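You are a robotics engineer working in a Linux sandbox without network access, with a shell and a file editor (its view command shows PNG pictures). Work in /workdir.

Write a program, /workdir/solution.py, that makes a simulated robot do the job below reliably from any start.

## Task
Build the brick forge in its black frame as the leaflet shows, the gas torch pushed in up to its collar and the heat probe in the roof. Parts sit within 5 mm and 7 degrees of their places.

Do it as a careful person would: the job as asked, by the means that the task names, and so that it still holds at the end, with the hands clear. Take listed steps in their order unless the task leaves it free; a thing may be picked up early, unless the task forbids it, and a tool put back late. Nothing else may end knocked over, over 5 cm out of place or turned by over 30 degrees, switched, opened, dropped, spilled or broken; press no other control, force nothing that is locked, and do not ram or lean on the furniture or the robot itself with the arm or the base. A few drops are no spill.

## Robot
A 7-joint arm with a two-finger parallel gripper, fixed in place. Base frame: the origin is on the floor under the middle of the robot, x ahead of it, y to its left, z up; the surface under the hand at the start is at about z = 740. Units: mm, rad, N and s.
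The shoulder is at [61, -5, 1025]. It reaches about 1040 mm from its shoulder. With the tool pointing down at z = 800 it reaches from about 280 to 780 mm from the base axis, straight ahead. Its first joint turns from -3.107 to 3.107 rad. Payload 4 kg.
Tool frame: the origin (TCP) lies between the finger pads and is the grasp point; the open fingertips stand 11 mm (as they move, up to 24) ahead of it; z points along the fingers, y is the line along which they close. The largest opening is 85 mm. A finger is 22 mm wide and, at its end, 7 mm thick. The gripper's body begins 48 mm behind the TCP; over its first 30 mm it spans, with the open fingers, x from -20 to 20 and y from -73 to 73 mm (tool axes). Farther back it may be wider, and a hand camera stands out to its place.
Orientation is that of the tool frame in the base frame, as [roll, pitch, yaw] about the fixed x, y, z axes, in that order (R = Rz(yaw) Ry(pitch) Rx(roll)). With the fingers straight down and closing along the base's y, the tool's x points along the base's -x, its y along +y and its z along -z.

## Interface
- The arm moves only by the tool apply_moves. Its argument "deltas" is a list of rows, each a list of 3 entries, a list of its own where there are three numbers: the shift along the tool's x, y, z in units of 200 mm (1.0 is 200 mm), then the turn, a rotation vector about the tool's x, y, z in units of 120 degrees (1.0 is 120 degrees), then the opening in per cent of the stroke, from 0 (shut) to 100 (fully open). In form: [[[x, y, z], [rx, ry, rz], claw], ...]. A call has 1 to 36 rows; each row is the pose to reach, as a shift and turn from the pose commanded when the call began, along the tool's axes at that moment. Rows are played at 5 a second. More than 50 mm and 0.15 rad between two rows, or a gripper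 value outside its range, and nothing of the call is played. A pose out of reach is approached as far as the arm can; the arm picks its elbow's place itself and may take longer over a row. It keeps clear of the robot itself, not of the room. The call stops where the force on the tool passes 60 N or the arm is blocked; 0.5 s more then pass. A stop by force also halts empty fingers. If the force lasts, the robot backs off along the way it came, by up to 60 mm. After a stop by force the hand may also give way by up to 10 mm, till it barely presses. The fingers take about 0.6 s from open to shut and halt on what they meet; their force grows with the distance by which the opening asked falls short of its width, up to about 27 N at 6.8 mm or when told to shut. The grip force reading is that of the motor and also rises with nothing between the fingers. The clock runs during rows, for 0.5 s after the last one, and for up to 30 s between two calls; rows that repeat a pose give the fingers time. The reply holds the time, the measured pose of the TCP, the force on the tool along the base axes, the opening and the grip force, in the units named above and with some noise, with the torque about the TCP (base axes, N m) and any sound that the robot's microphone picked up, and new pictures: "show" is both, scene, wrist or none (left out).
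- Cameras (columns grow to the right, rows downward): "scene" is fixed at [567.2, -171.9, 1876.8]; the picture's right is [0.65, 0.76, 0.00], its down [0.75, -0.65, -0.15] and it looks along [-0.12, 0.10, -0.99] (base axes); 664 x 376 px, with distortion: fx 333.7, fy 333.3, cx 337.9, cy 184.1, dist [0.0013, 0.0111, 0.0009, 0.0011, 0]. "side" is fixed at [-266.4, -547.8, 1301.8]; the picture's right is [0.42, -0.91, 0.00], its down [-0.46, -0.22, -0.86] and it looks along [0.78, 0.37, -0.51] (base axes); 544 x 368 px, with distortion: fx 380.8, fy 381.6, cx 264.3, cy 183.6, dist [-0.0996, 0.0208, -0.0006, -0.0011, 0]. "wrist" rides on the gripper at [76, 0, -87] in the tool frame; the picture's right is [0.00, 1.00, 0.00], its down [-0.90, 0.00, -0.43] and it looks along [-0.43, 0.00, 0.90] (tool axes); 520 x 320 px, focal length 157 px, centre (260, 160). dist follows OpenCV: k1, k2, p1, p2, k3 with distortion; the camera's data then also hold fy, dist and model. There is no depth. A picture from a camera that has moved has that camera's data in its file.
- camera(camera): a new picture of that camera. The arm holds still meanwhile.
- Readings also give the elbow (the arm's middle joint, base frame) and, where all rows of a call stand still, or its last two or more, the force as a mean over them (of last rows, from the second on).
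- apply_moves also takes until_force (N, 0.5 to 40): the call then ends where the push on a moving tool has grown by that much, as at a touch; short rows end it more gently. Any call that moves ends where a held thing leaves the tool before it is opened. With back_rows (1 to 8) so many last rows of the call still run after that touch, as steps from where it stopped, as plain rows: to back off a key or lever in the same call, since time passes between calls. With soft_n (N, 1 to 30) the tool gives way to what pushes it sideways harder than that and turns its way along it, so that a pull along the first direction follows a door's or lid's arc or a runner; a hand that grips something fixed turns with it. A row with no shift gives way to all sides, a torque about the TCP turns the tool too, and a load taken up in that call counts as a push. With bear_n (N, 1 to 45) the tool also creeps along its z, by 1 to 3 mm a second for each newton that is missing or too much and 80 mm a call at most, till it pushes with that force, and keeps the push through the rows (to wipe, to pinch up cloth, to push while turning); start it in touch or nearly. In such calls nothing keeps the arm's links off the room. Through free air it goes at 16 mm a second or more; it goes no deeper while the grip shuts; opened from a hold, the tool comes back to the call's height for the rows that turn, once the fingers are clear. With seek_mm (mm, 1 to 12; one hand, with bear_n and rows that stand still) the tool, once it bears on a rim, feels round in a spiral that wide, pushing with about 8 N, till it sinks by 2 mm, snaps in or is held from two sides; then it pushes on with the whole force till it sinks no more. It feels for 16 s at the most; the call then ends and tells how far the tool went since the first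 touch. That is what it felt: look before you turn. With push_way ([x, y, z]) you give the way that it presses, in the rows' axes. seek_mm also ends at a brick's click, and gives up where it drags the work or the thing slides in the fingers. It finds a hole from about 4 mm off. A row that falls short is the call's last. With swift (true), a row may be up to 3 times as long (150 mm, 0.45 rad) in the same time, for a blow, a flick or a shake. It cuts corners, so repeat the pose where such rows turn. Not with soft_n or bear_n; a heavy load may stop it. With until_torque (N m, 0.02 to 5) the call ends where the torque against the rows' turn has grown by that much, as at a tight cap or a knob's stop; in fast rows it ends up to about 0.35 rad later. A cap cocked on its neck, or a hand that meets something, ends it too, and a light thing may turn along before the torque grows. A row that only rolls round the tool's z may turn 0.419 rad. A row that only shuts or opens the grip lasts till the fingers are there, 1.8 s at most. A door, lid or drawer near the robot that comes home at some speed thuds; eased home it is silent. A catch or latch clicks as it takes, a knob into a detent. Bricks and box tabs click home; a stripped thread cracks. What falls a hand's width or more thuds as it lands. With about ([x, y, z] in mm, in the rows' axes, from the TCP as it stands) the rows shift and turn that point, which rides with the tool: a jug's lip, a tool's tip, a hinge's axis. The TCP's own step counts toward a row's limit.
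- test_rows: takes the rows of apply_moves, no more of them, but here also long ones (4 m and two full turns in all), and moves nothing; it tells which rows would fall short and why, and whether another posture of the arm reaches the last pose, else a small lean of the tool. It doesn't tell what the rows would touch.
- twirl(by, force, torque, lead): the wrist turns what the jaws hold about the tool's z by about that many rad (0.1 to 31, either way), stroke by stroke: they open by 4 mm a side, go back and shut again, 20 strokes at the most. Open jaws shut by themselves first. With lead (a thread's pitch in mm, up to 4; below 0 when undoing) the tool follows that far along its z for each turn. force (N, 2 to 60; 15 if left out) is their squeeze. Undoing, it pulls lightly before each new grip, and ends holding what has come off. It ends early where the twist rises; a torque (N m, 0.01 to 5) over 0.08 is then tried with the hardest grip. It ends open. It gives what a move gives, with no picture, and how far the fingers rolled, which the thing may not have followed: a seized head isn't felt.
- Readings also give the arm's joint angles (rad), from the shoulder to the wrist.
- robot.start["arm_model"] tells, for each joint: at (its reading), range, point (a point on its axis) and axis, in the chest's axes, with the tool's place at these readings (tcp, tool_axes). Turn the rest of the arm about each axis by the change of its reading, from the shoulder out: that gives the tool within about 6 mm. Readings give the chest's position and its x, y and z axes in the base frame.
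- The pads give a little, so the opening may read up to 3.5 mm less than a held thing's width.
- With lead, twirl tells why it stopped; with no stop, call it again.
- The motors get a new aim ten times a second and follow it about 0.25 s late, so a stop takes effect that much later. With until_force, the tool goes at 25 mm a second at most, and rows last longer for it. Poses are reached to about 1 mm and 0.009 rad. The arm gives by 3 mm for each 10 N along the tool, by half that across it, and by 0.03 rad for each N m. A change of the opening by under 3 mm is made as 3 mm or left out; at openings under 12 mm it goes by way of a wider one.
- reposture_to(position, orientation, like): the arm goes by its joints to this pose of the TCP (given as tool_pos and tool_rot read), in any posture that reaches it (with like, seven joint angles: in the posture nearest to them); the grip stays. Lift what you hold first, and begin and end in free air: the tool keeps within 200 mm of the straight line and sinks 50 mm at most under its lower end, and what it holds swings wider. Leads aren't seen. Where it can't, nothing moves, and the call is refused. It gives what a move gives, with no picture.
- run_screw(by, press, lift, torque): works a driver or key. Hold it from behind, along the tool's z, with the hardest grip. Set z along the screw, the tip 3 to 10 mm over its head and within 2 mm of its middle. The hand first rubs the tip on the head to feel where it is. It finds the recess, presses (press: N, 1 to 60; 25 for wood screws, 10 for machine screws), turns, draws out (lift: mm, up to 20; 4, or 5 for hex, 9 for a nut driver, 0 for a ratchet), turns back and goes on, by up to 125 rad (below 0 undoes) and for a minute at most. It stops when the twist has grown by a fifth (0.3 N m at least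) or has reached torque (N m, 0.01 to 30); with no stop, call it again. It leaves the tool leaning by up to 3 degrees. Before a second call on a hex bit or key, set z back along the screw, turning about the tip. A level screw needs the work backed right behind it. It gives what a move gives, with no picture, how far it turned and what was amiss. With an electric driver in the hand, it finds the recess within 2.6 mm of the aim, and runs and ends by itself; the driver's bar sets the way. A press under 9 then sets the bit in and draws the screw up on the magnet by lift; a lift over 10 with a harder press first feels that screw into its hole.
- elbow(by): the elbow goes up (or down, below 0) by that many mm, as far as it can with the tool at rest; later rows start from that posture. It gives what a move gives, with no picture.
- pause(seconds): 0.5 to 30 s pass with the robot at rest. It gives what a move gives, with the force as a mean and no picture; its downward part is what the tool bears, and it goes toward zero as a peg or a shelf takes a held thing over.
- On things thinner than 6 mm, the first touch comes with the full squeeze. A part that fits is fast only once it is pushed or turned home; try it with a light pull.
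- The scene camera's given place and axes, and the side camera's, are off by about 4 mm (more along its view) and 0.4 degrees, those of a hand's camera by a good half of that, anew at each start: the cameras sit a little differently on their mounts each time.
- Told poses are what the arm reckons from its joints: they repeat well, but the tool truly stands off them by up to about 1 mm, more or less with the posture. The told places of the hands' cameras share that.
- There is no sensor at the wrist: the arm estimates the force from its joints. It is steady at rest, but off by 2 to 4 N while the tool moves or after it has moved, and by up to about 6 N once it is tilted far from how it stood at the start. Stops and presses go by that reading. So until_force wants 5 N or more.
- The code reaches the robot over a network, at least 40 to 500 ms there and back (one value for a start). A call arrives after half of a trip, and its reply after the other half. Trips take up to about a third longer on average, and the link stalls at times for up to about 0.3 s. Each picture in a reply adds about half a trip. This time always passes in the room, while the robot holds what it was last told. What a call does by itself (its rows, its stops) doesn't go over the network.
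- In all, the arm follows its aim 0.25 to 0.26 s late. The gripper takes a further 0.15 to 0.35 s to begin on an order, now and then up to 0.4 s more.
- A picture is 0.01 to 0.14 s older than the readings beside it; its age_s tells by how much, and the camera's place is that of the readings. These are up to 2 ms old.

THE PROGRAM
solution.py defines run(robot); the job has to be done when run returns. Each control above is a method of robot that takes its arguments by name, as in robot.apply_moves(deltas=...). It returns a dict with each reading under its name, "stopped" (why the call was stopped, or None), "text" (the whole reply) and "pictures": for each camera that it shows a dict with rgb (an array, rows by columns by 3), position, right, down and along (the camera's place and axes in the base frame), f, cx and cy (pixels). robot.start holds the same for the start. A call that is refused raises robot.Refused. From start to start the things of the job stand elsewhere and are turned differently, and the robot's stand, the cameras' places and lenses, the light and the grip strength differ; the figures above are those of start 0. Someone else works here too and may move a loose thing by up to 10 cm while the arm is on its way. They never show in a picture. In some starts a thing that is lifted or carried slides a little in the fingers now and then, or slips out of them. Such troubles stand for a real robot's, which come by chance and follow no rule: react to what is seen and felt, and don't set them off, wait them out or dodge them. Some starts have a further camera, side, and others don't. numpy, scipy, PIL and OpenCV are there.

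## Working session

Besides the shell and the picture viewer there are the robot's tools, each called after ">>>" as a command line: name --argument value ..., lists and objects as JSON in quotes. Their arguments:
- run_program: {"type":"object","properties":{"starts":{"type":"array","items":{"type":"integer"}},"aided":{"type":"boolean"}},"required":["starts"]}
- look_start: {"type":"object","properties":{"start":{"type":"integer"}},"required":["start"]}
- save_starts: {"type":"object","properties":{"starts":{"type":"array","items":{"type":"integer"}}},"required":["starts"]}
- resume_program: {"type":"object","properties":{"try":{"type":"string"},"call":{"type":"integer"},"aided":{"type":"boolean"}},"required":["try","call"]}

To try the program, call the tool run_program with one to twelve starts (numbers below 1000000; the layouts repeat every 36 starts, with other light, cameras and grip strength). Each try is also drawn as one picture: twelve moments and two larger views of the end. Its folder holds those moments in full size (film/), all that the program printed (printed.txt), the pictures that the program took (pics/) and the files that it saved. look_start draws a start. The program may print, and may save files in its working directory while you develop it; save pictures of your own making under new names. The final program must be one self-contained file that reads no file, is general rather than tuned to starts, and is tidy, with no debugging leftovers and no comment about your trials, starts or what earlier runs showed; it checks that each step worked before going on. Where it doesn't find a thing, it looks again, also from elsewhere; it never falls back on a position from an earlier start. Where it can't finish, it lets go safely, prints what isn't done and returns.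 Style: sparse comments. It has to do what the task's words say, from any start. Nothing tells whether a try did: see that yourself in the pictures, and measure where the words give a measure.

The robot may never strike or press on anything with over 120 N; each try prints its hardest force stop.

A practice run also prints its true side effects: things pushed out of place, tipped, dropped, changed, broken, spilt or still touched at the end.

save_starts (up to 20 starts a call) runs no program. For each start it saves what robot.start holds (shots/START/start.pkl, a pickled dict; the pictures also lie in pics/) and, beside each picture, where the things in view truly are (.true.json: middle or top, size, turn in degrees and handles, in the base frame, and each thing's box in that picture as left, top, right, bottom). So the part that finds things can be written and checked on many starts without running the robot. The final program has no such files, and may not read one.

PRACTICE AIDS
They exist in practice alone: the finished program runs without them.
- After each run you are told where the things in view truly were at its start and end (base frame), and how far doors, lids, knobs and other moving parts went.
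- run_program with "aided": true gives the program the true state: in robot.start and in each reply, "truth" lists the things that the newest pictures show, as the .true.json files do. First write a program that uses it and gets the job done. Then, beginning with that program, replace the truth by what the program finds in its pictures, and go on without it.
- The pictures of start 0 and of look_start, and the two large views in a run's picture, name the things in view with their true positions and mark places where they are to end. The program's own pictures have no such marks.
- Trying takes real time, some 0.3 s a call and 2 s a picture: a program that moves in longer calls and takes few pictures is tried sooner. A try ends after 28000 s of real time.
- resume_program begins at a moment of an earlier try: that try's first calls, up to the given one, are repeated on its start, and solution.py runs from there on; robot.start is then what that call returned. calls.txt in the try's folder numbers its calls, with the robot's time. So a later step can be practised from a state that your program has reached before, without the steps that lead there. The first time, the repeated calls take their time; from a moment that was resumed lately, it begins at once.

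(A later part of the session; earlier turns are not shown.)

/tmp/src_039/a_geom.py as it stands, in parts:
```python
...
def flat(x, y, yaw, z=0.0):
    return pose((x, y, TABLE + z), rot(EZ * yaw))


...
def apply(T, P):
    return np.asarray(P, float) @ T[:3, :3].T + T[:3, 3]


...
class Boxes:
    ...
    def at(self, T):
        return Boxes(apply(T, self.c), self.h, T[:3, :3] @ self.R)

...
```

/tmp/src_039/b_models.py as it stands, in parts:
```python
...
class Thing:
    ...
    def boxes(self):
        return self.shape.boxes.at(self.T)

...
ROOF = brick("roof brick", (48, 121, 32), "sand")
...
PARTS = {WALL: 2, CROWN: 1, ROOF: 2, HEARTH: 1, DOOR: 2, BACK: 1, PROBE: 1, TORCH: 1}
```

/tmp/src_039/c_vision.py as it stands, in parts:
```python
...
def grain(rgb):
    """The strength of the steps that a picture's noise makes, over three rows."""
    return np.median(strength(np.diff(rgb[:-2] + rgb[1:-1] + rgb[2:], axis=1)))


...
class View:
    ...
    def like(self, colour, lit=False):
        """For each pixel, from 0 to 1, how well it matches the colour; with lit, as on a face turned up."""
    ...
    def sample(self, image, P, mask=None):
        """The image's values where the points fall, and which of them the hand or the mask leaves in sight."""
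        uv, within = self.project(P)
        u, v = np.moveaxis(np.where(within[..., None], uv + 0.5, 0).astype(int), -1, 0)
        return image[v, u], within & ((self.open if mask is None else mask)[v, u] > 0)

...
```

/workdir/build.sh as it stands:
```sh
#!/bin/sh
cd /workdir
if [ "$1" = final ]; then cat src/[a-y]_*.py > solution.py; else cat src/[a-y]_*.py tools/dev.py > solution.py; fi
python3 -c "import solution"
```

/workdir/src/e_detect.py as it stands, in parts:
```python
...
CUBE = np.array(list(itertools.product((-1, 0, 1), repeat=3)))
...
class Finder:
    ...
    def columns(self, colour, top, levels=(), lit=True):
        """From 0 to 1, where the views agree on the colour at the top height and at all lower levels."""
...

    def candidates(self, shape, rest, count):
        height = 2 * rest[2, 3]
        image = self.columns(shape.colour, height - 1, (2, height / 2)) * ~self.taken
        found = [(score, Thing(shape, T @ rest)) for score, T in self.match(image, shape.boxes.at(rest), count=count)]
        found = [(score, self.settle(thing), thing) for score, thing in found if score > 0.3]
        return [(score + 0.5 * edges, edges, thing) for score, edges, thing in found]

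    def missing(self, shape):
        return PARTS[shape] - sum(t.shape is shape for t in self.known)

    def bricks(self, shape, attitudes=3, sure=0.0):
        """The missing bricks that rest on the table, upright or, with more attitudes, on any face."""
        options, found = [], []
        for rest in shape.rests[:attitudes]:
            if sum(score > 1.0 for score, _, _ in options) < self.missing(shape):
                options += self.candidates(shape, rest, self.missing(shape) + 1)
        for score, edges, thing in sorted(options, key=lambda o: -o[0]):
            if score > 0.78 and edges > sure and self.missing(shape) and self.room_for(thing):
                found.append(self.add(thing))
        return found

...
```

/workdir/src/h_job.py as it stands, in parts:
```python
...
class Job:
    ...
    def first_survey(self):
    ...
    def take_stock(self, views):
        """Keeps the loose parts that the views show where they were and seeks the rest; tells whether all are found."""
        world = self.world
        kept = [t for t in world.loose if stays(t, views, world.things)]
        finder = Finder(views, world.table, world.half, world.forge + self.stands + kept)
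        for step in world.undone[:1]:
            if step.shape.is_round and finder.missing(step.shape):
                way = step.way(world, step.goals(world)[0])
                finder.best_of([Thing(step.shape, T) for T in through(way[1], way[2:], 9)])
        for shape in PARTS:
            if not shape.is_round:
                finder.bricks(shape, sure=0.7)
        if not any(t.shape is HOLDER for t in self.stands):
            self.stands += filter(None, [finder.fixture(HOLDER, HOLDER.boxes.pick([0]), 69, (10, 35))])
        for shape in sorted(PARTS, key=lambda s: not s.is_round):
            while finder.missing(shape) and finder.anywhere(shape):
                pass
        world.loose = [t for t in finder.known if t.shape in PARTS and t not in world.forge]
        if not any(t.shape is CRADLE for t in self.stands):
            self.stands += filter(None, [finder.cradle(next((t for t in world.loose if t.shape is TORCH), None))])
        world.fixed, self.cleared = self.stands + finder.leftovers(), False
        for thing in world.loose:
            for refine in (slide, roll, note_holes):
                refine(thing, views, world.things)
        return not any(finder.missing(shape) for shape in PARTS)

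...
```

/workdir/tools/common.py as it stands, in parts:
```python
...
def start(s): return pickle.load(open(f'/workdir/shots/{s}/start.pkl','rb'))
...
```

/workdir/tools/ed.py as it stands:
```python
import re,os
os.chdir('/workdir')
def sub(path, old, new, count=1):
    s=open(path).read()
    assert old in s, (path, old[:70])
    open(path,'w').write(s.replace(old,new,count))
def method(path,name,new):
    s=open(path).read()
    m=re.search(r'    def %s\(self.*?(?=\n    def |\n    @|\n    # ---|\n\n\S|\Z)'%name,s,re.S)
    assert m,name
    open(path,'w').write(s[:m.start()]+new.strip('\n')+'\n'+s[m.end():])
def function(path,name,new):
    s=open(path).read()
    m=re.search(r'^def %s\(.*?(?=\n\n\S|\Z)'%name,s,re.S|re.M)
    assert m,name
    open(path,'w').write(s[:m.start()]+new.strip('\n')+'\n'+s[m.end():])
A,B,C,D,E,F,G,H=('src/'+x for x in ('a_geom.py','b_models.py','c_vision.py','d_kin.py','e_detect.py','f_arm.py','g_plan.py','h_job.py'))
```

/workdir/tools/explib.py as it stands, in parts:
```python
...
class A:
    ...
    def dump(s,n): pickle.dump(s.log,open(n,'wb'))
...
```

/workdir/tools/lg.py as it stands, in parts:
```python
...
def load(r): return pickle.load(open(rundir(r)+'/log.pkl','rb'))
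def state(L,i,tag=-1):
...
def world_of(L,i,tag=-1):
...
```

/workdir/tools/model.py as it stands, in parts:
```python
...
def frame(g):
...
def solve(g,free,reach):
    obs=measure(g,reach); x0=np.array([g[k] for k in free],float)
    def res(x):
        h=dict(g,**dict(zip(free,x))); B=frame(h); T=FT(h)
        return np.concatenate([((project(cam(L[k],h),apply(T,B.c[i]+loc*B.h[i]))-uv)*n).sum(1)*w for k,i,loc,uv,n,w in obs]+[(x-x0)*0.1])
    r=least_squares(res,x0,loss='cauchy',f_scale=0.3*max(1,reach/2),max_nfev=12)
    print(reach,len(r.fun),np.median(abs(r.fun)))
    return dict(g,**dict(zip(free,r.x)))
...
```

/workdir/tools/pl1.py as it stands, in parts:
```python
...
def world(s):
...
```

View /tmp/s.png

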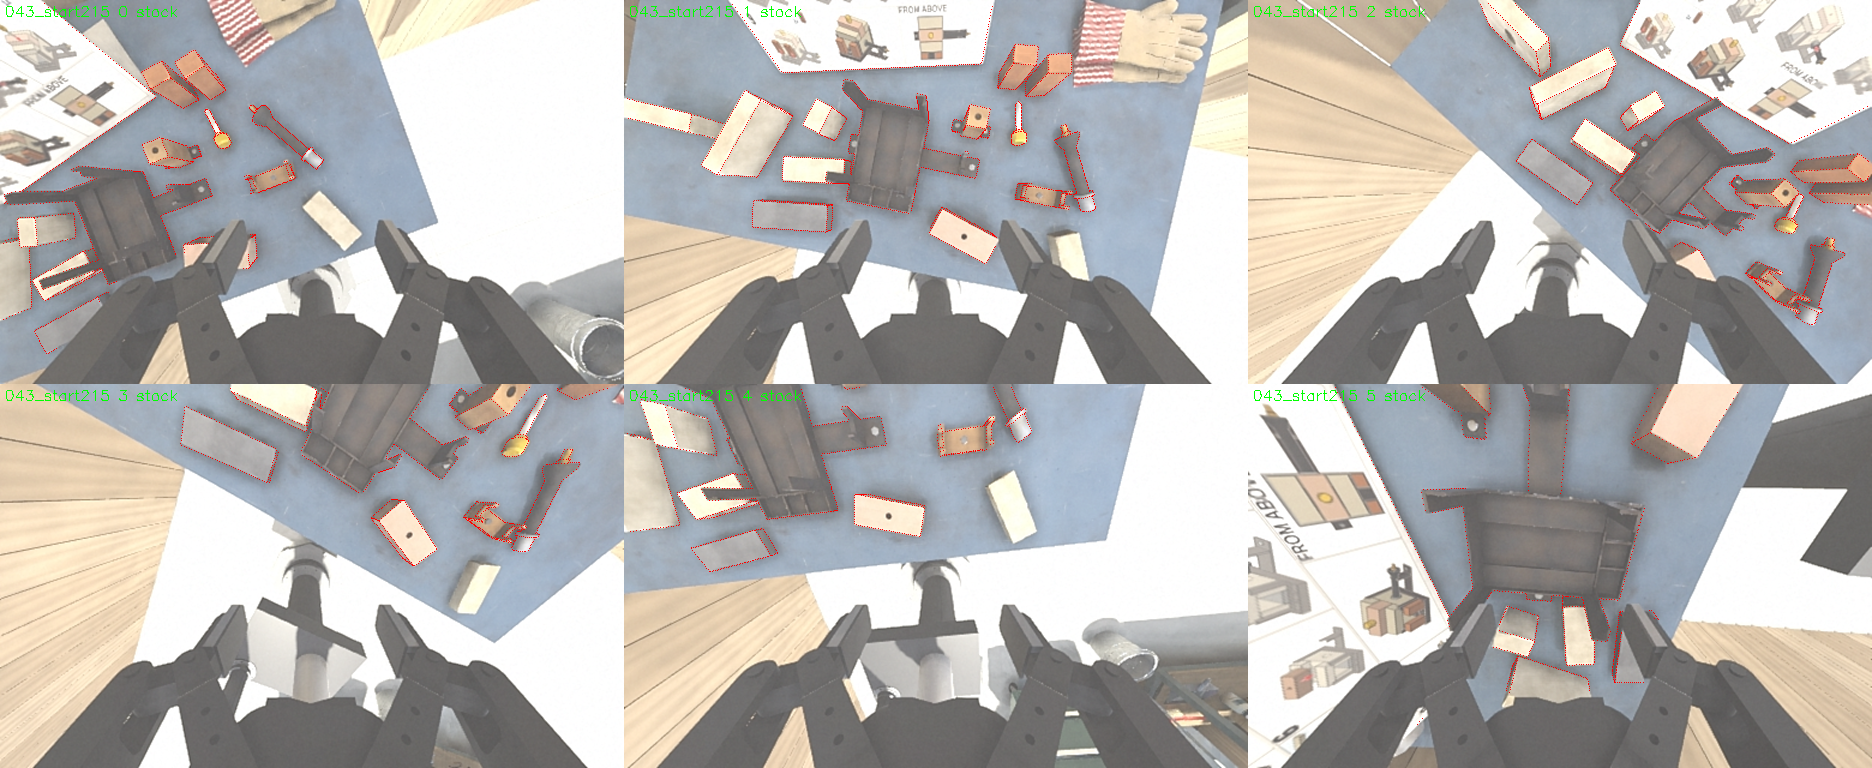

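```bash
cd /workdir; sed -n 1,150p src/c_vision.py; cd tools; cat > /tmp/t1.py <<'E'
from multi import *
L=load('043_start215')
w,v,held,n=world_of(L,7)
V=[View(L[i],v.camera,L[i]['tool'],L[i]['opening']) for i in range(8)]
print('table',v.camera.table)
roof=Thing(ROOF,flat(472,-195,np.radians(-156+90),16))
for t in [roof]+[t for t in w.loose if not t.shape.is_round]:
    P=apply(t.T,CUBE[CUBE[:,2]==1]*(t.shape.boxes.h[0]-[6,6,0]))
    print(t.name,t.at.round())
    for x in V[:5]:
        tone,ok=x.sample(x.tone,P); 
        if ok.sum()>4:
            rgb=x.sample(np.float32(x.rgb),P)[0]
            print('   ',np.median(tone[ok],0).round(3),np.median(rgb[ok],0).round(),x.sample(x.like(t.shape.colour,True),P)[0][ok].mean().round(2),x.sample(x.like(t.shape.colour),P)[0][ok].mean().round(2))
E
python3 - < /tmp/t1.py
```

```text
# ---------------------------------------------------------------- pictures

# Colours in full light and in shade against the table's: log brightness, log red/blue, log green.
PALETTE = {
    "table": ((0.12, 0.0, 0.0), (-0.6, -0.02, 0.0), 0.05),
    "sand": ((0.5, 0.42, 0.04), (-0.55, 0.28, 0.012), 0.04),
    "pink": ((0.45, 0.51, -0.014), (-0.5, 0.36, -0.028), 0.04),
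    "red": ((0.1, 0.86, -0.03), (-0.65, 0.52, -0.045), 0.08),
    "slate": ((0.03, 0.21, 0.0), (-0.65, 0.17, -0.01), 0.035),
    "iron": ((-0.3, 0.27, -0.015), (-1.1, 0.2, -0.01), 0.06),
    "wood": ((0.15, 0.72, 0.04), (-0.6, 0.52, 0.01), 0.06),
    "steel": ((0.9, 0.23, 0.0), (0.17, 0.22, 0.0), 0.05),
    "brass": ((0.1, 0.8, 0.09), (-0.35, 0.55, 0.05), 0.11),
    "yellow": ((0.25, 1.15, 0.3), (-0.5, 0.7, 0.17), 0.16)}


def strength(step):
    """The size of colour steps; one in hue counts more than one in brightness."""
    grey = step.mean(-1, keepdims=True)
    return np.sqrt(grey[..., 0] ** 2 + 3 * ((step - grey) ** 2).sum(-1))


def grain(rgb):
    """The strength of the steps that a picture's noise makes, over three rows."""
    return np.median(strength(np.diff(rgb[:-2] + rgb[1:-1] + rgb[2:], axis=1)))


class Camera:
    """What the pictures of one camera share: the correction of its place, in its own axes, and the table's colour."""

    def __init__(self):
        self.mount, self.table = np.zeros(6), np.zeros(3)

    def learn_table(self, views, P):
        """The table is the bluest thing about the points P."""
        tones = np.concatenate([t[ok] for t, ok in (v.sample(v.tone, P) for v in views)])
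        self.table = np.median(tones[tones[:, 1] <= np.percentile(tones[:, 1], 12)], 0)
        for _ in range(3):
            self.table = np.median(tones[self.is_table(tones)], 0)

    def is_table(self, tones):
        return np.linalg.norm((tones - self.table) * [0.25, 1, 1], axis=-1) < 0.12


class View:
    def __init__(self, picture, camera, tool=None, opening=85.0):
        self.rgb = picture["rgb"].astype(np.float32)
        self.told = pose(picture["position"], np.column_stack([picture[k] for k in ("right", "down", "along")]))
        self.focal = np.array([picture["f"], picture.get("fy") or picture["f"]])
        self.centre = np.array([picture["cx"], picture["cy"]]) - 0.5
        self.dist = picture.get("dist")
        self.camera, self.tool, self.maps, self.grain = camera, tool, {}, grain(self.rgb)
        self.blind = Boxes([], []) if tool is None else hand(round(opening), False).grown(1.0).at(tool)
        log = np.log(cv2.GaussianBlur(self.rgb, (0, 0), 0.6) + 2)
        self.tone = np.dstack([log.mean(2), log[..., 0] - log[..., 2], log[..., 1] - (log[..., 0] + log[..., 2]) / 2])
        self.open = self.uncovered(self.blind, np.ones(self.rgb.shape[:2], np.uint8))

    @property
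    def T(self):
        return self.told @ pose(self.camera.mount[:3], rot(self.camera.mount[3:]))

    def uncovered(self, boxes, mask):
        mask = mask.copy()
        for corners in boxes.corners():
            if (apply(inv(self.T), corners)[:, 2] > 0).any():
                uv = np.clip(self.project(corners)[0], -5000, 5000)
                cv2.fillConvexPoly(mask, cv2.convexHull(np.int32(uv + 0.5)), 0)
        return mask

    def depths(self, boxes):
        """For each pixel the distance to the nearest of the boxes."""
        depth, eye = np.full(self.open.shape, 1e4, np.float32), self.T[:3, 3]
        for k in range(len(boxes.c)):
            v, u = np.nonzero(self.uncovered(boxes.pick([k]), self.open) < self.open)
            rays = unit(np.column_stack([(np.column_stack([u, v]) - self.centre) / self.focal, np.ones(len(u))]))
            depth[v, u] = np.minimum(depth[v, u], boxes.pick([k]).entry(eye, apply(self.T, rays)))
        return depth

    def like(self, colour, lit=False):
        """For each pixel, from 0 to 1, how well it matches the colour; with lit, as on a face turned up."""
        if (colour, lit) not in self.maps:
            light, shade, tolerance = PALETTE[colour]
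            scale = np.float32([0.09, tolerance, 0.3 * tolerance + 0.002])
            d = (self.tone - np.float32(self.camera.table + light)) / scale
            way = np.float32(np.subtract(shade, light)) / scale
            d -= np.clip(d @ way / (way @ way), 0, 0.2 if lit else 1)[..., None] * way
            self.maps[colour, lit] = 1 / (1 + ((d * d).sum(2) / 6) ** 3)
        return self.maps[colour, lit]

    def project(self, P):
        """Pixels of the points, and which of them fall in the picture."""
        c = apply(inv(self.T), P)
        xy = c[..., :2] / np.maximum(c[..., 2:], 1.0)
        r2 = (xy ** 2).sum(-1, keepdims=True)
        if self.dist is not None:
            k1, k2, p1, p2, k3 = self.dist
            x, y = xy[..., :1], xy[..., 1:]
            xy = xy * (1 + r2 * (k1 + r2 * (k2 + r2 * k3))) + np.concatenate(
                [2 * p1 * x * y + p2 * (r2 + 2 * x * x), p1 * (r2 + 2 * y * y) + 2 * p2 * x * y], -1)
        uv = xy * self.focal + self.centre
        within = (uv > 2).all(-1) & (uv < np.array(self.rgb.shape[1::-1]) - 3).all(-1)
        return uv, within & (c[..., 2] > 20) & (r2[..., 0] < 4)

    def sample(self, image, P, mask=None):
        """The image's values where the points fall, and which of them the hand or the mask leaves in sight."""
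        uv, within = self.project(P)
        u, v = np.moveaxis(np.where(within[..., None], uv + 0.5, 0).astype(int), -1, 0)
        return image[v, u], within & ((self.open if mask is None else mask)[v, u] > 0)

    def seen(self, thing, others):
        """The thing's edge points in sight and not end on, with their directions and outward normals."""
        eye = self.T[:3, 3]
        P, D, N = thing.shape.contour(apply(inv(thing.T), eye), thing.T[2, :3])
        P, D, N = apply(thing.T, P), D @ thing.T[:3, :3].T, N @ thing.T[:3, :3].T
        keep = self.project(P)[1] & (np.abs((unit(P - eye) * D).sum(1)) < 0.95)
        keep[keep] = ~self.blind.hide(eye, P[keep])
        keep[keep] = ~others.hide(eye, P[keep])
        return P[keep], D[keep], N[keep]

    def edges_near(self, P, D, N, reach):
        """For each point the picture's best edge within reach pixels: offset, contrast over the grain, and normal."""
        uv = self.project(P)[0]
        along = unit(self.project(P + D)[0] - uv)
        across = along[:, ::-1] * [1, -1]
        across *= np.sign(((self.project(P + 0.5 * N)[0] - uv) * across).sum(1, keepdims=True))
        s = np.arange(-reach - 1, reach + 1.01, 0.5)
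        line = 0
        for a in (-1.2, 0, 1.2):
            q = (uv[:, None] + across[:, None] * s[:, None] + a * along[:, None]).astype(np.float32)
            line = line + cv2.remap(self.rgb, q[..., 0], q[..., 1], cv2.INTER_CUBIC, borderMode=cv2.BORDER_REPLICATE)
        g = np.sqrt(np.maximum(strength(line[:, 2:] - line[:, :-2]) ** 2 - (1.5 * self.grain) ** 2, 0))
        g /= line.mean((1, 2))[:, None] + 30
        s = s[1:-1]
        peak = np.pad((g[:, 1:-1] >= g[:, :-2]) & (g[:, 1:-1] > g[:, 2:]), ((0, 0), (1, 1)))
        j = np.clip((peak * np.sqrt(g) * np.exp(-0.6 * (s / reach) ** 2)).argmax(1), 1, len(s) - 2)
        i = np.arange(len(j))
        a, b, c = g[i, j - 1], g[i, j], g[i, j + 1]
        offset = s[j] + 0.5 * np.clip((a - c) / (2 * (a - 2 * b + c) - 1e-9), -1, 1)
        return offset, b * peak[i, j], across

    def misses(self, P, D, N):
        """By how many pixels each of the points misses an edge of the picture."""
        if not len(P):
            return np.zeros(0)
        offset, contrast, _ = self.edges_near(P, D, N, 2.5)
        return np.where(contrast > 0.035, np.abs(offset), np.inf)

    def on_edges(self, P, D, N):
table [ 5.0284023e+00 -1.7295432e-01 -2.3927689e-03]
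roof brick [ 472. -195.  756.]
    [5.455 0.172 0.034] [252. 236. 208.] 0.85 0.85
    [5.509 0.103 0.05 ] [255. 255. 229.] 0.12 0.12
    [5.523 0.077 0.038] [255. 255. 236.] 0.06 0.06
wall brick [594. 471. 778.]
    [5.506 0.129 0.053] [255. 254. 224.] 0.33 0.33
    [5.493 0.151 0.055] [255. 252. 218.] 0.43 0.43
hearth slab [454. 385. 751.]
    [ 5.03   0.017 -0.006] [150. 150. 150.] 0.97 0.97
    [ 5.09e+00  1.70e-02 -4.00e-03] [160. 159. 158.] 0.99 0.99
    [ 5.057e+00  1.900e-02 -5.000e-03] [157. 155. 153.] 0.99 0.99
    [ 5.095e+00  2.200e-02 -5.000e-03] [163. 161. 161.] 0.99 0.99
    [ 5.092e+00  1.900e-02 -4.000e-03] [162. 160. 159.] 0.98 0.98
door brick [818.  -1. 781.]
    [ 5.077  0.631 -0.026] [219. 155. 115.] 1.0 1.0
    [ 5.184  0.641 -0.03 ] [246. 172. 128.] 0.99 0.99
    [ 5.126  0.655 -0.026] [232. 163. 120.] 1.0 1.0
door brick [815. -60. 781.]
    [ 5.089  0.633 -0.029] [223. 157. 117.] 1.0 1.0
    [ 5.152  0.634 -0.029] [238. 167. 126.] 1.0 1.0
roof brick [556. 348. 756.]
    [5.409 0.179 0.038] [242. 227. 196.] 0.68 0.84
    [5.5   0.131 0.055] [255. 254. 220.] 0.23 0.32
    [5.492 0.148 0.058] [255. 251. 218.] 0.4 0.4
    [5.503 0.136 0.051] [254. 255. 222.] 0.46 0.46
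    [5.491 0.125 0.056] [254. 255. 223.] 0.12 0.4
back brick [655. 341. 770.]
    [4.889 0.128 0.015] [141. 133. 121.] 0.02 0.98
    [5.185 0.164 0.022] [189. 178. 159.] 0.57 0.99
    [5.188 0.117 0.029] [197. 185. 167.] 0.32 0.65
    [5.046 0.145 0.019] [165. 155. 141.] 0.25 0.99
wall brick [599. 619. 778.]
    [5.485 0.173 0.071] [253. 250. 212.] 0.27 0.27
    [5.499 0.144 0.066] [254. 253. 220.] 0.17 0.17
drilled roof brick [490.  34. 766.]
    [5.431 0.23  0.007] [254. 226. 199.] 0.31 0.32
    [5.425 0.251 0.013] [254. 227. 198.] 0.26 0.27
    [5.433 0.233 0.026] [254. 229. 200.] 0.11 0.12
```

```bash
cd /workdir/tools; cat > /tmp/t1.py <<'E'
from lg import *
import os
seen={}
for d in sorted(glob.glob('/workdir/runs/0[2-4]*_start*')):
    s=int(d.split('start')[1])
    if s in seen or not os.path.exists(d+'/log.pkl'): continue
    try:
        L=pickle.load(open(d+'/log.pkl','rb')); n=L[0]['notes'][0]
        if n['tag']!='stock': continue
        seen[s]=(n['table'],grain(np.float32(L[1]['rgb'])),os.path.basename(d))
        pickle.dump(L[:8],open(f'/tmp/first_{s}.pkl','wb'))
    except Exception as e: pass
pickle.dump(seen,open('/tmp/expo.pkl','wb'))
o=sorted(seen.items(),key=lambda x:x[1][0][0]); print(len(o))
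for s,(t,g,d) in o[:6]+o[-14:]: print(d,t.round(2),round(float(g),1))
T=np.array([x[0] for x in seen.values()]); print(T.mean(0),T.std(0),T.min(0),T.max(0))
print(np.histogram(T[:,0],10))
E
python3 - < /tmp/t1.py; ls /workdir/tools
```

```text
127
035_start86 [ 4.28 -0.22  0.01] 3.8
037_start155 [ 4.3  -0.14  0.01] 8.3
022_start37 [ 4.34 -0.2   0.01] 5.5
036_start134 [ 4.36  0.12 -0.03] 6.3
020_start26 [ 4.38 -0.19  0.01] 3.9
042_start201 [ 4.39 -0.28  0.01] 3.8
042_start200 [ 4.62 -0.07 -0.01] 8.4
037_start137 [ 4.64 -0.19  0.01] 5.0
020_start28 [ 4.64 -0.25  0.02] 5.0
031_start45 [ 4.64 -0.41  0.02] 9.3
030_start19 [ 4.64 -0.23  0.01] 5.3
043_start217 [ 4.66 -0.23  0.  ] 7.6
039_start198 [ 4.66 -0.29  0.01] 7.3
039_start183 [ 4.67 -0.25  0.02] 5.7
039_start178 [ 4.67 -0.19  0.  ] 3.9
037_start149 [ 4.68 -0.2   0.01] 4.0
030_start4 [ 4.76 -0.15  0.01] 4.9
022_start36 [ 4.77 -0.17  0.01] 4.7
043_start216 [ 4.78 -0.09 -0.  ] 4.1
043_start215 [ 5.03 -0.17 -0.  ] 5.2
[ 4.528417   -0.20207411  0.01022907] [0.09355153 0.06084269 0.01031094] [ 4.277109   -0.5098636  -0.02668524] [5.0284023  0.12210751 0.05748057]
(array([ 3,  8, 36, 49, 22,  5,  3,  0,  0,  1]), array([4.277109 , 4.3522387, 4.4273677, 4.502497 , 4.577626 , 4.6527557,
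       4.7278852, 4.8030143, 4.878144 , 4.953273 , 5.0284023],
      dtype=float32))
brief.sh
cf1.py
cf2.py
cls.py
col.py
col2.py
col3.py
common.py
cp1.py
cp2.py
cp3.py
cr.py
det1.py
det2.py
det3.py
dev.py
e1.py
e2.py
e3.py
e4.py
e5.py
ed.py
explib.py
fs1.py
fs2.py
fs3.py
fs4.py
fs5.py
gr1.py
gr2.py
h1.py
h2.py
h3.py
hd1.py
hd2.py
hd3.py
hd4.py
hd5.py
hd6.py
hv.py
leaf.py
lg.py
lib.py
lo.py
mkres.py
model.py
model2.py
multi.py
p1.py
pl1.py
pl2.py
pl3.py
r1.py
r2.py
r3.py
r4.py
r5.py
resume.py
show.sh
sl1.py
st1.py
sv.py
sv2.py
t1.py
t2.py
t3.py
tc.py
tomo.py
tp.py
tri.py
tt1.py
tt2.py
verdict.py
z1.py
```

```bash
cd /workdir/tools; cat fs5.py; cat common.py; cat verdict.py; cat gr2.py | head -40
```

```text
from fs1 import *
import time
def m(cam): return str((cam.mount*[1,1,1,1e3,1e3,1e3]).round(1).tolist()).replace(' ','')
for d in sorted(glob.glob('/workdir/runs/03[01]_*')+glob.glob('/workdir/runs/02[89]_*'))[int(sys.argv[1])::2]:
    try: L=load(d)
    except Exception: continue
    if not any(n['tag']=='frame' for n in L[5]['notes']): continue
    v,things,n=state(L,0,0); cam=v.camera
    views=[View(p,cam,p['tool'],p['opening']) for p in L[:8] if any(n['tag'] in ('frame','stock') for n in p['notes'])]
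    _,after,n2=state(L,5,'frame')
    still=[t for t in things if t.shape in PARTS and not t.shape.is_round]; t0=time.time()
    fit([things[0]]+still,[STANDING]*(1+len(still)),views,things,(10,8,6,5,4,3,3,2,2,1.5,1.5,1.2),spread(2.5,0.005))
    e=[round(float(np.hypot(*d[:2])),1) for _,d in truth_err(L,still)]
    print(d[-11:],m(cam),'frame vs old',(things[0].at-after[0].at)[:2].round(1),[x for x in e if 2<x<100],round(support(things[0],views[5:],things),2),round(time.time()-t0),flush=True)
import numpy as np, cv2, pickle, json, glob
def project(p, X):
    X=np.asarray(X,float); d=X-np.asarray(p['position'])
    x=d@np.asarray(p['right']); y=d@np.asarray(p['down']); z=d@np.asarray(p['along'])
    x=x/z;y=y/z
    if p.get('dist') is not None:
        k1,k2,p1,p2,k3=p['dist']; r2=x*x+y*y; k=1+k1*r2+k2*r2*r2+k3*r2**3
        x,y=x*k+2*p1*x*y+p2*(r2+2*x*x), y*k+p1*(r2+2*y*y)+2*p2*x*y
    return np.stack([p['f']*x+p['cx'],p.get('fy',p['f'])*y+p['cy']],-1)
def ortho(p,x0,x1,y0,y1,z,s=1.0):
    xs=np.arange(x1,x0,-s); ys=np.arange(y1,y0,-s)
    X,Y=np.meshgrid(xs,ys,indexing='ij')
    uv=project(p,np.stack([X,Y,np.full_like(X,z)],-1)).astype(np.float32)
    return cv2.remap(p['rgb'],uv[...,0]-0.5,uv[...,1]-0.5,cv2.INTER_CUBIC)
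def start(s): return pickle.load(open(f'/workdir/shots/{s}/start.pkl','rb'))
def truth(s):
    seen={}
    for f in glob.glob(f'/workdir/shots/{s}/pics/*.true.json'):
        for t in json.load(open(f))['things']: seen[(t['name'],tuple(t['centre']))]=t
    return list(seen.values())
def save(path,rgb): cv2.imwrite(path,np.ascontiguousarray(rgb[...,::-1]))
import sys,re,glob,os
for d in sorted(glob.glob(f'/workdir/runs/{sys.argv[1]}_*')): print(d, os.listdir(d)); break
from lg import *
rng=np.random.default_rng(0); rows=[]
KS=(0,1.0,1.4,1.8)
for d in sorted(glob.glob('/workdir/runs/03[67]_*')):
    if '037_start155' in d or '036_start131' in d: continue
    L=load(d)
    for i,p in enumerate(L):
        tags=[n['tag'] for n in p['notes']]
        if 'held' not in tags or i%2: continue
        v,things,n=state(L,i,'held'); t=things[n['held']]
        c=[x for x in p['truth'] if t.name in x['name']]
        if min([np.linalg.norm(t.at-x['centre']) for x in c],default=99)>3: continue
        others=Boxes.join(o.boxes for o in things if o is not t).grown(-0.3)
        A=v.seen(t,others); B=v.seen(Thing(t.shape,turned(shifted(t.T,-25*EZ+rng.normal(size=3)*4),rng.normal(size=3)*0.1)),NOTHING)
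        row=[list(PARTS).index(t.shape),v.grain]
        for k in KS:
            KN[0]=k; row+=[v.on_edges(*A)/(len(A[0])+3),v.on_edges(*B)/(len(B[0])+3)]
        rows.append(row)
R=np.array(rows); np.save('/tmp/gr2.npy',R)
for k,s in enumerate(PARTS):
    for name,m in (('clean',R[:,1]<5),('noisy',R[:,1]>6.5)):
        X=R[(R[:,0]==k)&m]
        if len(X): print(s.name[:10].ljust(10),name,len(X),*[f'| k{kk}: {np.percentile(X[:,2+2*j],5):.2f} {np.median(X[:,2+2*j]):.2f} / {np.median(X[:,3+2*j]):.2f} {np.percentile(X[:,3+2*j],95):.2f}' for j,kk in enumerate(KS)])
```

```bash
cd /workdir/tools; cat > /tmp/e1.py <<'E'
from ed import *
sub(C,'''PALETTE = {''','''TONE = np.float32([[1 / 3, 1 / 3, 1 / 3], [1, 0, -1], [-0.5, 1, -0.5]])
PALETTE = {''')
sub(C,'''        log = np.log(cv2.GaussianBlur(self.rgb, (0, 0), 0.6) + 2)
        self.tone = np.dstack([log.mean(2), log[..., 0] - log[..., 2], log[..., 1] - (log[..., 0] + log[..., 2]) / 2])
''','''        self.log = np.log(cv2.GaussianBlur(self.rgb, (0, 0), 0.6) + 2)
        self.tone = self.log @ TONE.T
''')
sub(C,'''        """For each pixel, from 0 to 1, how well it matches the colour; with lit, as on a face turned up."""
''','''        """For each pixel, from 0 to 1, how well it matches the colour; with lit, as on a face turned up.

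        An overexposed channel may be as bright as the others ask for."""
''')
sub(C,'''            d = (self.tone - np.float32(self.camera.table + light)) / scale
''','''            d = self.log - np.float32(np.linalg.solve(TONE, self.camera.table + light))
            d = np.where(self.log > np.log(252), d.max(2, keepdims=True), d) @ TONE.T / scale
''')
E
python3 - < /tmp/e1.py; cat > ex1.py <<'E'
"""first survey replayed on logged views under another exposure, cast, noise, blur"""
from lg import *
import time,zlib
EXPO=pickle.load(open('/tmp/expo.pkl','rb'))
def alter(p,table,level=None,cast=None,noise=0,blur=0,gamma=1,sat=1,seed=0):
    x=np.float32(p['rgb'])
    if blur: x=cv2.GaussianBlur(x,(0,0),blur)
    if sat!=1: g=x.mean(2,keepdims=True); x=np.maximum(g+sat*(x-g),0)
    if gamma!=1: m=np.exp(table[0]); x=m*(x/m)**gamma
    if level: x=x*np.exp(level-table[0])
    if cast is not None: x=x*np.exp((cast-table[1])*np.array([.5,0,-.5]))
    x=x+np.random.default_rng(seed).normal(size=x.shape)*noise
    return dict(p,rgb=np.uint8(np.clip(x+.5,0,255)))
def trial(s,**k):
    L=pickle.load(open(f'/tmp/first_{s}.pkl','rb')); table=EXPO[s][0]
    st=pickle.load(open(f'/workdir/shots/{s%36}/start.pkl','rb'))
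    class R: start=st
    j=Job(R); P=[alter(p,table,seed=i,**k) for i,p in enumerate(L) if any(n['tag'] in('stock','frame') for n in p['notes'])]
    V=[View(p,j.arm.camera,p['tool'],p['opening']) for p in P]; calls=[0]; it=iter(V[5:])
    def look_round(places):
        calls[0]+=1
        return V[:5] if calls[0]==1 else []
    j.look_round=look_round; j.travel=lambda *a:None; j.arm.look=lambda:next(it,V[-1])
    t0=time.time()
    try: j.first_survey()
    except Trouble as e: print(s,k,'TROUBLE',e); return j,V
    truth={}
    for p in L:
        for t in p['truth'] or []: truth[t['name'],tuple(np.round(np.array(t['centre'])/8))]=t
    names=[x.name for x in PARTS]; miss=[]; worst=0
    for t in j.world.loose:
        d=min([np.linalg.norm(t.at-x['centre']) for x in truth.values() if x['name'].endswith(t.name) and not (t.shape is ROOF and 'drilled' in x['name'])],default=99)
        if d>5: miss.append(f'{t.name} off {d:.0f}')
        else: worst=max(worst,d)
    for shape,n in PARTS.items():
        if sum(t.shape is shape for t in j.world.loose)<n: miss.append('no '+shape.name)
    old=state(L,5,'frame')[1][0]
    print(s,k,'frame',(j.world.frame.at-old.at)[:2].round(1),'worst %.1f'%worst,[t.name[:5] for t in j.world.fixed],miss or 'ok','%ds'%(time.time()-t0),flush=True)
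    return j,V
E
cat > /tmp/t1.py <<'E'
from ex1 import *
print(sorted(EXPO))
trial(215); trial(216); trial(212,level=5.05)
E
python3 - < /tmp/t1.py
```

```text
[0, 1, 2, 3, 4, 5, 7, 10, 12, 14, 15, 16, 17, 18, 19, 20, 21, 22, 23, 24, 25, 26, 27, 28, 29, 30, 31, 32, 33, 34, 35, 36, 37, 38, 39, 40, 41, 42, 43, 44, 45, 47, 49, 53, 56, 59, 61, 62, 63, 64, 65, 66, 68, 69, 71, 82, 84, 86, 87, 88, 93, 94, 96, 107, 110, 113, 116, 119, 122, 125, 128, 131, 134, 137, 140, 143, 146, 149, 152, 155, 158, 161, 164, 165, 166, 168, 169, 171, 172, 174, 175, 177, 178, 180, 181, 183, 184, 186, 187, 189, 190, 193, 198, 199, 200, 201, 202, 203, 204, 205, 206, 207, 208, 209, 210, 211, 212, 213, 214, 215, 216, 217, 218, 219, 220, 221, 222]
215 {} frame [-0.  0.] worst 1.7 ['leafl', 'probe', 'torch', 'clutt', 'clutt'] ok 20s
216 {} frame [0. 0.] worst 1.0 ['leafl', 'probe', 'torch', 'clutt', 'clutt'] ok 20s
212 {'level': 5.05} frame [-0. -0.] worst 1.2 ['leafl', 'probe', 'torch', 'clutt', 'clutt', 'clutt'] ok 18s
```

```bash
cd /workdir/tools; cat > ex2.py <<'E'
from ex1 import *
conds=eval(sys.argv[2]); n=int(sys.argv[3]); S=[s for s in sorted(EXPO) if s>=60 and s!=215]
jobs=[(S[(i*17+c*5)%len(S)],k) for c,k in enumerate(conds) for i in range(n)]
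for s,k in jobs[int(sys.argv[1])::2]: trial(s,**k)
E
C="[dict(level=5.05),dict(level=5.25),dict(level=4.0,noise=2.5),dict(cast=-0.6),dict(cast=0.3),dict(noise=6),dict(blur=1.0),dict(gamma=0.8),dict(gamma=1.2)]"
export OMP_NUM_THREADS=1 OPENBLAS_NUM_THREADS=1
(python3 - 0 "$C" 4 < ex2.py > /tmp/a0.txt 2>&1 &) ; timeout 570 python3 - 1 "$C" 4 < ex2.py > /tmp/a1.txt 2>&1; sleep 5; cat /tmp/a0.txt /tmp/a1.txt | sort -k2,3 | sed "s/'clutt'/c/g"
```

```text
146 {'blur': 1.0} frame [-0.  0.] worst 3.1 ['leafl', 'probe', 'torch', c, c, c, c] ok 18s
180 {'blur': 1.0} frame [0.1 0. ] worst 2.1 ['leafl', 'probe', 'torch', c, c, c] ok 26s
206 {'blur': 1.0} frame [-0.  0.] worst 1.9 ['leafl', 'probe', 'torch', c, c, c] ok 18s
62 {'blur': 1.0} frame [-0.  0.] worst 1.4 ['leafl', 'probe', 'torch', c, c, c] ok 18s
152 {'cast': -0.6} frame [ 0.1 -0. ] worst 1.2 ['leafl', 'probe', 'torch', c, c, c] ok 19s
183 {'cast': -0.6} frame [0. 0.] worst 1.5 ['leafl', 'probe', 'torch', c, c] ok 17s
208 {'cast': -0.6} frame [ 0. -0.] worst 2.7 ['leafl', 'probe', 'torch', c, c, c] ok 17s
94 {'cast': -0.6} frame [-0. -0.] worst 1.6 ['leafl', 'probe', 'torch', c, c, c] ok 17s
116 {'cast': 0.3} frame [-0. -0.] worst 1.2 ['leafl', 'probe', 'torch', c, c, c] ok 20s
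165 {'cast': 0.3} frame [ 0. -0.] worst 1.3 ['leafl', 'probe', 'torch', c, c, c] ok 18s
190 {'cast': 0.3} frame [ 0. -0.] worst 3.9 ['leafl', 'probe', 'torch', c, c, c, c] ok 17s
213 {'cast': 0.3} frame [-0. -0.] worst 2.5 ['leafl', 'probe', 'torch', c, c, c, c] ok 17s
161 {'gamma': 0.8} frame [ 0. -0.] worst 2.9 ['leafl', 'probe', 'torch', c, c, c, c] ['no roof brick', 'no back brick'] 51s
187 {'gamma': 0.8} frame [0. 0.] worst 0.9 ['leafl', 'probe', 'torch', c, c, c, c, c, c] ['roof brick off 463', 'no drilled roof brick'] 60s
211 {'gamma': 0.8} frame [ 0. -0.] worst 1.7 ['leafl', 'probe', 'torch', c, c, c, c, c] ['no roof brick', 'no back brick'] 49s
68 {'gamma': 0.8} frame [-0. -0.] worst 2.1 ['leafl', 'probe', 'torch', c, c, c, c] ['no back brick'] 32s
169 {'gamma': 1.2} frame [0. 0.] worst 1.5 ['leafl', 'probe', 'torch', c, c] ok 21s
199 {'gamma': 1.2} frame [-0. -0.] worst 2.5 ['leafl', 'probe', 'torch', c, c] ok 21s
217 {'gamma': 1.2} frame [0. 0.] worst 4.1 ['leafl', 'probe', 'torch', c, c, c] ok 20s
137 {'level': 4.0, 'noise': 2.5} frame [0. 0.] worst 1.2 ['leafl', 'probe', c, c, c, c] ['gas torch off 18', 'no hearth slab'] 45s
175 {'level': 4.0, 'noise': 2.5} frame [-0.  -0.1] worst 2.1 ['leafl', 'probe', 'torch', c, c, c, c] ['no hearth slab'] 49s
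203 {'level': 4.0, 'noise': 2.5} frame [ 0.  -0.1] worst 1.3 ['leafl', 'probe', 'torch', c, c] ok 23s
84 {'level': 4.0, 'noise': 2.5} frame [-0. -0.] worst 1.5 ['leafl', 'probe', 'torch', c] ['heat probe off 10', 'gas torch off 6'] 29s
107 {'level': 5.05} frame [ 0. -0.] worst 1.6 ['leafl', 'probe', 'torch', c, c] ok 22s
158 {'level': 5.05} frame [-0. -0.] worst 1.9 ['leafl', 'probe', 'torch', c, c] ok 21s
186 {'level': 5.05} frame [ 0. -0.] worst 1.3 ['leafl', 'probe', 'torch', c, c] ['gas torch off 5'] 17s
61 {'level': 5.05} frame [-0.1  0.1] worst 2.4 ['leafl', 'probe', 'torch', c, c] ok 19s
122 {'level': 5.25} frame [-0.  -0.1] worst 3.4 ['leafl', 'probe', 'torch', c, c, c] ok 20s
168 {'level': 5.25} frame [-0. -0.] worst 1.7 ['leafl', 'probe', 'torch', c, c, c] ok 19s
198 {'level': 5.25} frame [-0. -0.] worst 1.6 ['leafl', 'probe', 'torch', c, c] ok 19s
66 {'level': 5.25} frame [-0.  0.] worst 1.1 ['leafl', 'probe', 'torch', c, c, c] ok 24s
131 {'noise': 6} frame [ 0. -0.] worst 2.2 ['leafl', 'probe', 'torch', c, c, c, c, c] ['no hearth slab'] 53s
172 {'noise': 6} frame [0.1 0. ] worst 1.0 ['leafl', 'probe', 'torch', c, c, c] ['no wall brick', 'no hearth slab', 'no back brick'] 71s
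201 {'noise': 6} frame [-0.  0.] worst 1.7 ['leafl', 'probe', 'torch', c, c, c, c, c] ['no wall brick', 'no hearth slab'] 62s
219 {'noise': 6} frame [-0. -0.] worst 2.1 ['leafl', 'probe', 'torch', c, c] ['no hearth slab'] 50s
```

```bash
cd /workdir/tools; cat > /tmp/e1.py <<'E'
from ed import *
sub(C,'''        self.log = np.log(cv2.GaussianBlur(self.rgb, (0, 0), 0.6) + 2)
''','''        blur = np.clip(7.5 * self.grain / (np.median(self.rgb) + 1), 0.6, 1.5)
        self.log = np.log(cv2.GaussianBlur(self.rgb, (0, 0), blur) + 2)
''')
E
python3 - < /tmp/e1.py; cat > /tmp/t1.py <<'E'
from ex1 import *
r=[]
for s in EXPO:
    L=pickle.load(open(f'/tmp/first_{s}.pkl','rb'))
    r.append([np.median([7.5*grain(np.float32(p['rgb']))/np.median(p['rgb']) for p in L[:5]]),EXPO[s][1],s])
r=np.array(sorted(r)); print(r[-12:].round(2)); print(np.histogram(r[:,1],8))
E
python3 - < /tmp/t1.py
cat > /tmp/t4.py <<'E'
from ex1 import *
jobs=[(s,dict(level=4.0,noise=2.5)) for s in (137,175,203,84)]+[(s,dict(noise=6)) for s in (131,172,201,219)]+[(s,{}) for s in (155,45,134,200)]+[(s,dict(noise=3.5)) for s in (155,86,134,200)]
for s,k in jobs[int(sys.argv[1])::2]: trial(s,**k)
E
export OMP_NUM_THREADS=1 OPENBLAS_NUM_THREADS=1
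(python3 - 0 < /tmp/t4.py > /tmp/a0.txt 2>&1 &) ; timeout 500 python3 - 1 < /tmp/t4.py > /tmp/a1.txt 2>&1; sleep 30; cat /tmp/a0.txt /tmp/a1.txt | sort -k2,3 | sed "s/'clutt'/c/g"
```

```text
[[  0.7    8.91 174.  ]
 [  0.71   8.37 186.  ]
 [  0.71   8.53 175.  ]
 [  0.72   8.19 205.  ]
 [  0.73   9.38 169.  ]
 [  0.73   8.37 180.  ]
 [  0.73   9.06 220.  ]
 [  0.73   8.83  44.  ]
 [  0.74   8.84  30.  ]
 [  0.74   9.13 189.  ]
 [  0.82   9.    42.  ]
 [  0.83   8.31 155.  ]]
(array([38, 17, 20,  9,  8, 10, 15, 10]), array([3.75647593, 4.4595204 , 5.16256487, 5.86560935, 6.56865382,
       7.2716983 , 7.97474277, 8.67778724, 9.38083172]))
137 {'level': 4.0, 'noise': 2.5} frame [0. 0.] worst 1.9 ['leafl', 'probe', 'torch', c, c, c] ok 21s
175 {'level': 4.0, 'noise': 2.5} frame [-0.  -0.1] worst 1.9 ['leafl', 'probe', 'torch', c, c, c] ok 42s
203 {'level': 4.0, 'noise': 2.5} frame [ 0.  -0.1] worst 1.3 ['leafl', 'probe', 'torch', c, c, c] ok 30s
84 {'level': 4.0, 'noise': 2.5} frame [-0. -0.] worst 2.0 ['leafl', 'probe', 'torch', c, c, c] ok 27s
134 {'noise': 3.5} frame [0. 0.] worst 1.2 ['leafl', 'probe', 'torch', c, c, c, c] ok 36s
155 {'noise': 3.5} frame [-0.1  0. ] worst 1.3 ['leafl', 'probe', 'torch', c, c, c] ok 34s
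200 {'noise': 3.5} frame [-0.   0.1] worst 1.5 ['leafl', 'probe', 'torch', c, c] ok 25s
86 {'noise': 3.5} frame [ 0. -0.] worst 1.3 ['leafl', 'probe', 'torch', c, c] ok 24s
131 {'noise': 6} frame [0.1 0. ] worst 2.3 ['leafl', 'probe', 'torch', c, c, c] ok 35s
172 {'noise': 6} frame [0.1 0. ] worst 1.8 ['leafl', 'probe', 'torch', c, c, c] ok 48s
201 {'noise': 6} frame [-0.  0.] worst 1.7 ['leafl', 'probe', 'torch', c, c, c] ok 48s
219 {'noise': 6} frame [-0. -0.] worst 1.9 ['leafl', 'probe', 'torch', c, c] ok 53s
134 {} frame [-0. -0.] worst 1.1 ['leafl', 'probe', 'torch', c, c, c, c] ok 21s
155 {} frame [-0.  0.] worst 1.3 ['leafl', 'probe', 'torch', c, c, c] ok 23s
200 {} frame [0. 0.] worst 1.4 ['leafl', 'probe', 'torch', c, c] ok 22s
45 {} frame [-0. -0.] worst 1.8 ['leafl', 'probe', 'torch', c, c, c] ok 23s
```

```bash
cd /workdir/tools; cat > /tmp/e1.py <<'E'
from ed import *
sub(C,'''        An overexposed channel may be as bright as the others ask for."""
''','''        An overexposed channel may be as bright as the others ask for."""
        if colour == "any":
            return 1 - self.like("table")
''')
sub(E,'''    def candidates(self, shape, rest, count):
        height = 2 * rest[2, 3]
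        image = self.columns(shape.colour, height - 1''','''    def candidates(self, shape, colour, rest, count):
        height = 2 * rest[2, 3]
        image = self.columns(colour, height - 1''')
sub(E,"def bricks(self, shape, attitudes=3, sure=0.0):","def bricks(self, shape, attitudes=3, sure=0.0, colour=None):")
sub(E,"options += self.candidates(shape, rest, self.missing(shape) + 1)","options += self.candidates(shape, colour or shape.colour, rest, self.missing(shape) + 1)")
sub(H,'''        for shape in PARTS:
            if not shape.is_round:
                finder.bricks(shape, sure=0.7)
''','''        for (sure, colour), shape in itertools.product(((0.7, None), (0.8, "any")), PARTS):
            if not shape.is_round:
                finder.bricks(shape, 3, sure, colour)
''')
E
python3 - < /tmp/e1.py
cat > /tmp/t4.py <<'E'
from ex1 import *
jobs=[(s,dict(gamma=0.8)) for s in (161,187,211,68)]+[(s,dict(gamma=0.7)) for s in (131,172,201,219)]+[(s,dict(sat=0.7)) for s in (155,45,134,200)]+[(s,dict(sat=1.4)) for s in (152,86,143,203)]
for s,k in jobs[int(sys.argv[1])::2]: trial(s,**k)
E
export OMP_NUM_THREADS=1 OPENBLAS_NUM_THREADS=1
(python3 - 0 < /tmp/t4.py > /tmp/a0.txt 2>&1 &) ; timeout 520 python3 - 1 < /tmp/t4.py > /tmp/a1.txt 2>&1; sleep 40; cat /tmp/a0.txt /tmp/a1.txt | sort -k2,3 | sed "s/'clutt'/c/g"
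```

```text
131 {'gamma': 0.7} frame [ 0. -0.] worst 2.8 ['leafl', 'torch', c, c, c, c] ok 22s
172 {'gamma': 0.7} frame [0. 0.] worst 1.4 ['leafl', c, c, c, c, c] ok 22s
201 {'gamma': 0.7} frame [-0.  0.] worst 2.5 ['leafl', c, c, c, c, c, c] ['no wall brick'] 45s
219 {'gamma': 0.7} frame [0. 0.] worst 2.3 ['leafl', 'probe', 'torch', c, c] ok 22s
161 {'gamma': 0.8} frame [-0. -0.] worst 2.9 ['leafl', 'probe', 'torch', c, c] ok 23s
187 {'gamma': 0.8} frame [-0. -0.] worst 1.0 ['leafl', 'probe', 'torch', c, c, c, c] ok 26s
211 {'gamma': 0.8} frame [0. 0.] worst 1.7 ['leafl', 'probe', 'torch', c, c, c] ok 23s
68 {'gamma': 0.8} frame [-0. -0.] worst 2.1 ['leafl', 'probe', 'torch', c, c, c] ok 21s
134 {'sat': 0.7} frame [ 0. -0.] worst 5.0 ['leafl', c, c, c, c, c] ok 27s
155 {'sat': 0.7} frame [-0.  0.] worst 1.7 ['leafl', c, c, c, c, c, c] ok 30s
200 {'sat': 0.7} frame [0. 0.] worst 1.4 ['leafl', c, c, c, c, c, c] ['no door brick'] 37s
45 {'sat': 0.7} frame [ 0. -0.] worst 2.3 ['leafl', 'torch', 'probe', c, c, c, c, c] ['no wall brick', 'no drilled roof brick'] 60s
152 {'sat': 1.4} frame [-48.4  36.4] worst 0.0 ['leafl', 'probe', 'torch', c, c, c, c, c, c, c, c, c, c, c, c, c, c, c, c, c] ['heat probe off 7', 'gas torch off 6', 'no wall brick', 'no drilled roof brick', 'no roof brick', 'no hearth slab', 'no door brick', 'no back brick'] 122s
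203 {'sat': 1.4} frame [-0. -0.] worst 1.9 ['leafl', 'probe', 'torch', c, c, c, c, c] ok 36s
86 {'sat': 1.4} frame [32.3 15.4] worst 1.1 ['leafl', 'probe', 'torch', c, c, c, c, c, c, c, c, c, c] ['no roof brick', 'no hearth slab', 'no door brick', 'no heat probe', 'no gas torch'] 75s
```

```bash
cd /workdir; ./build.sh; awk 'length>120' src/*.py; cp -r src /tmp/src_044
```

```text
(no output)
```

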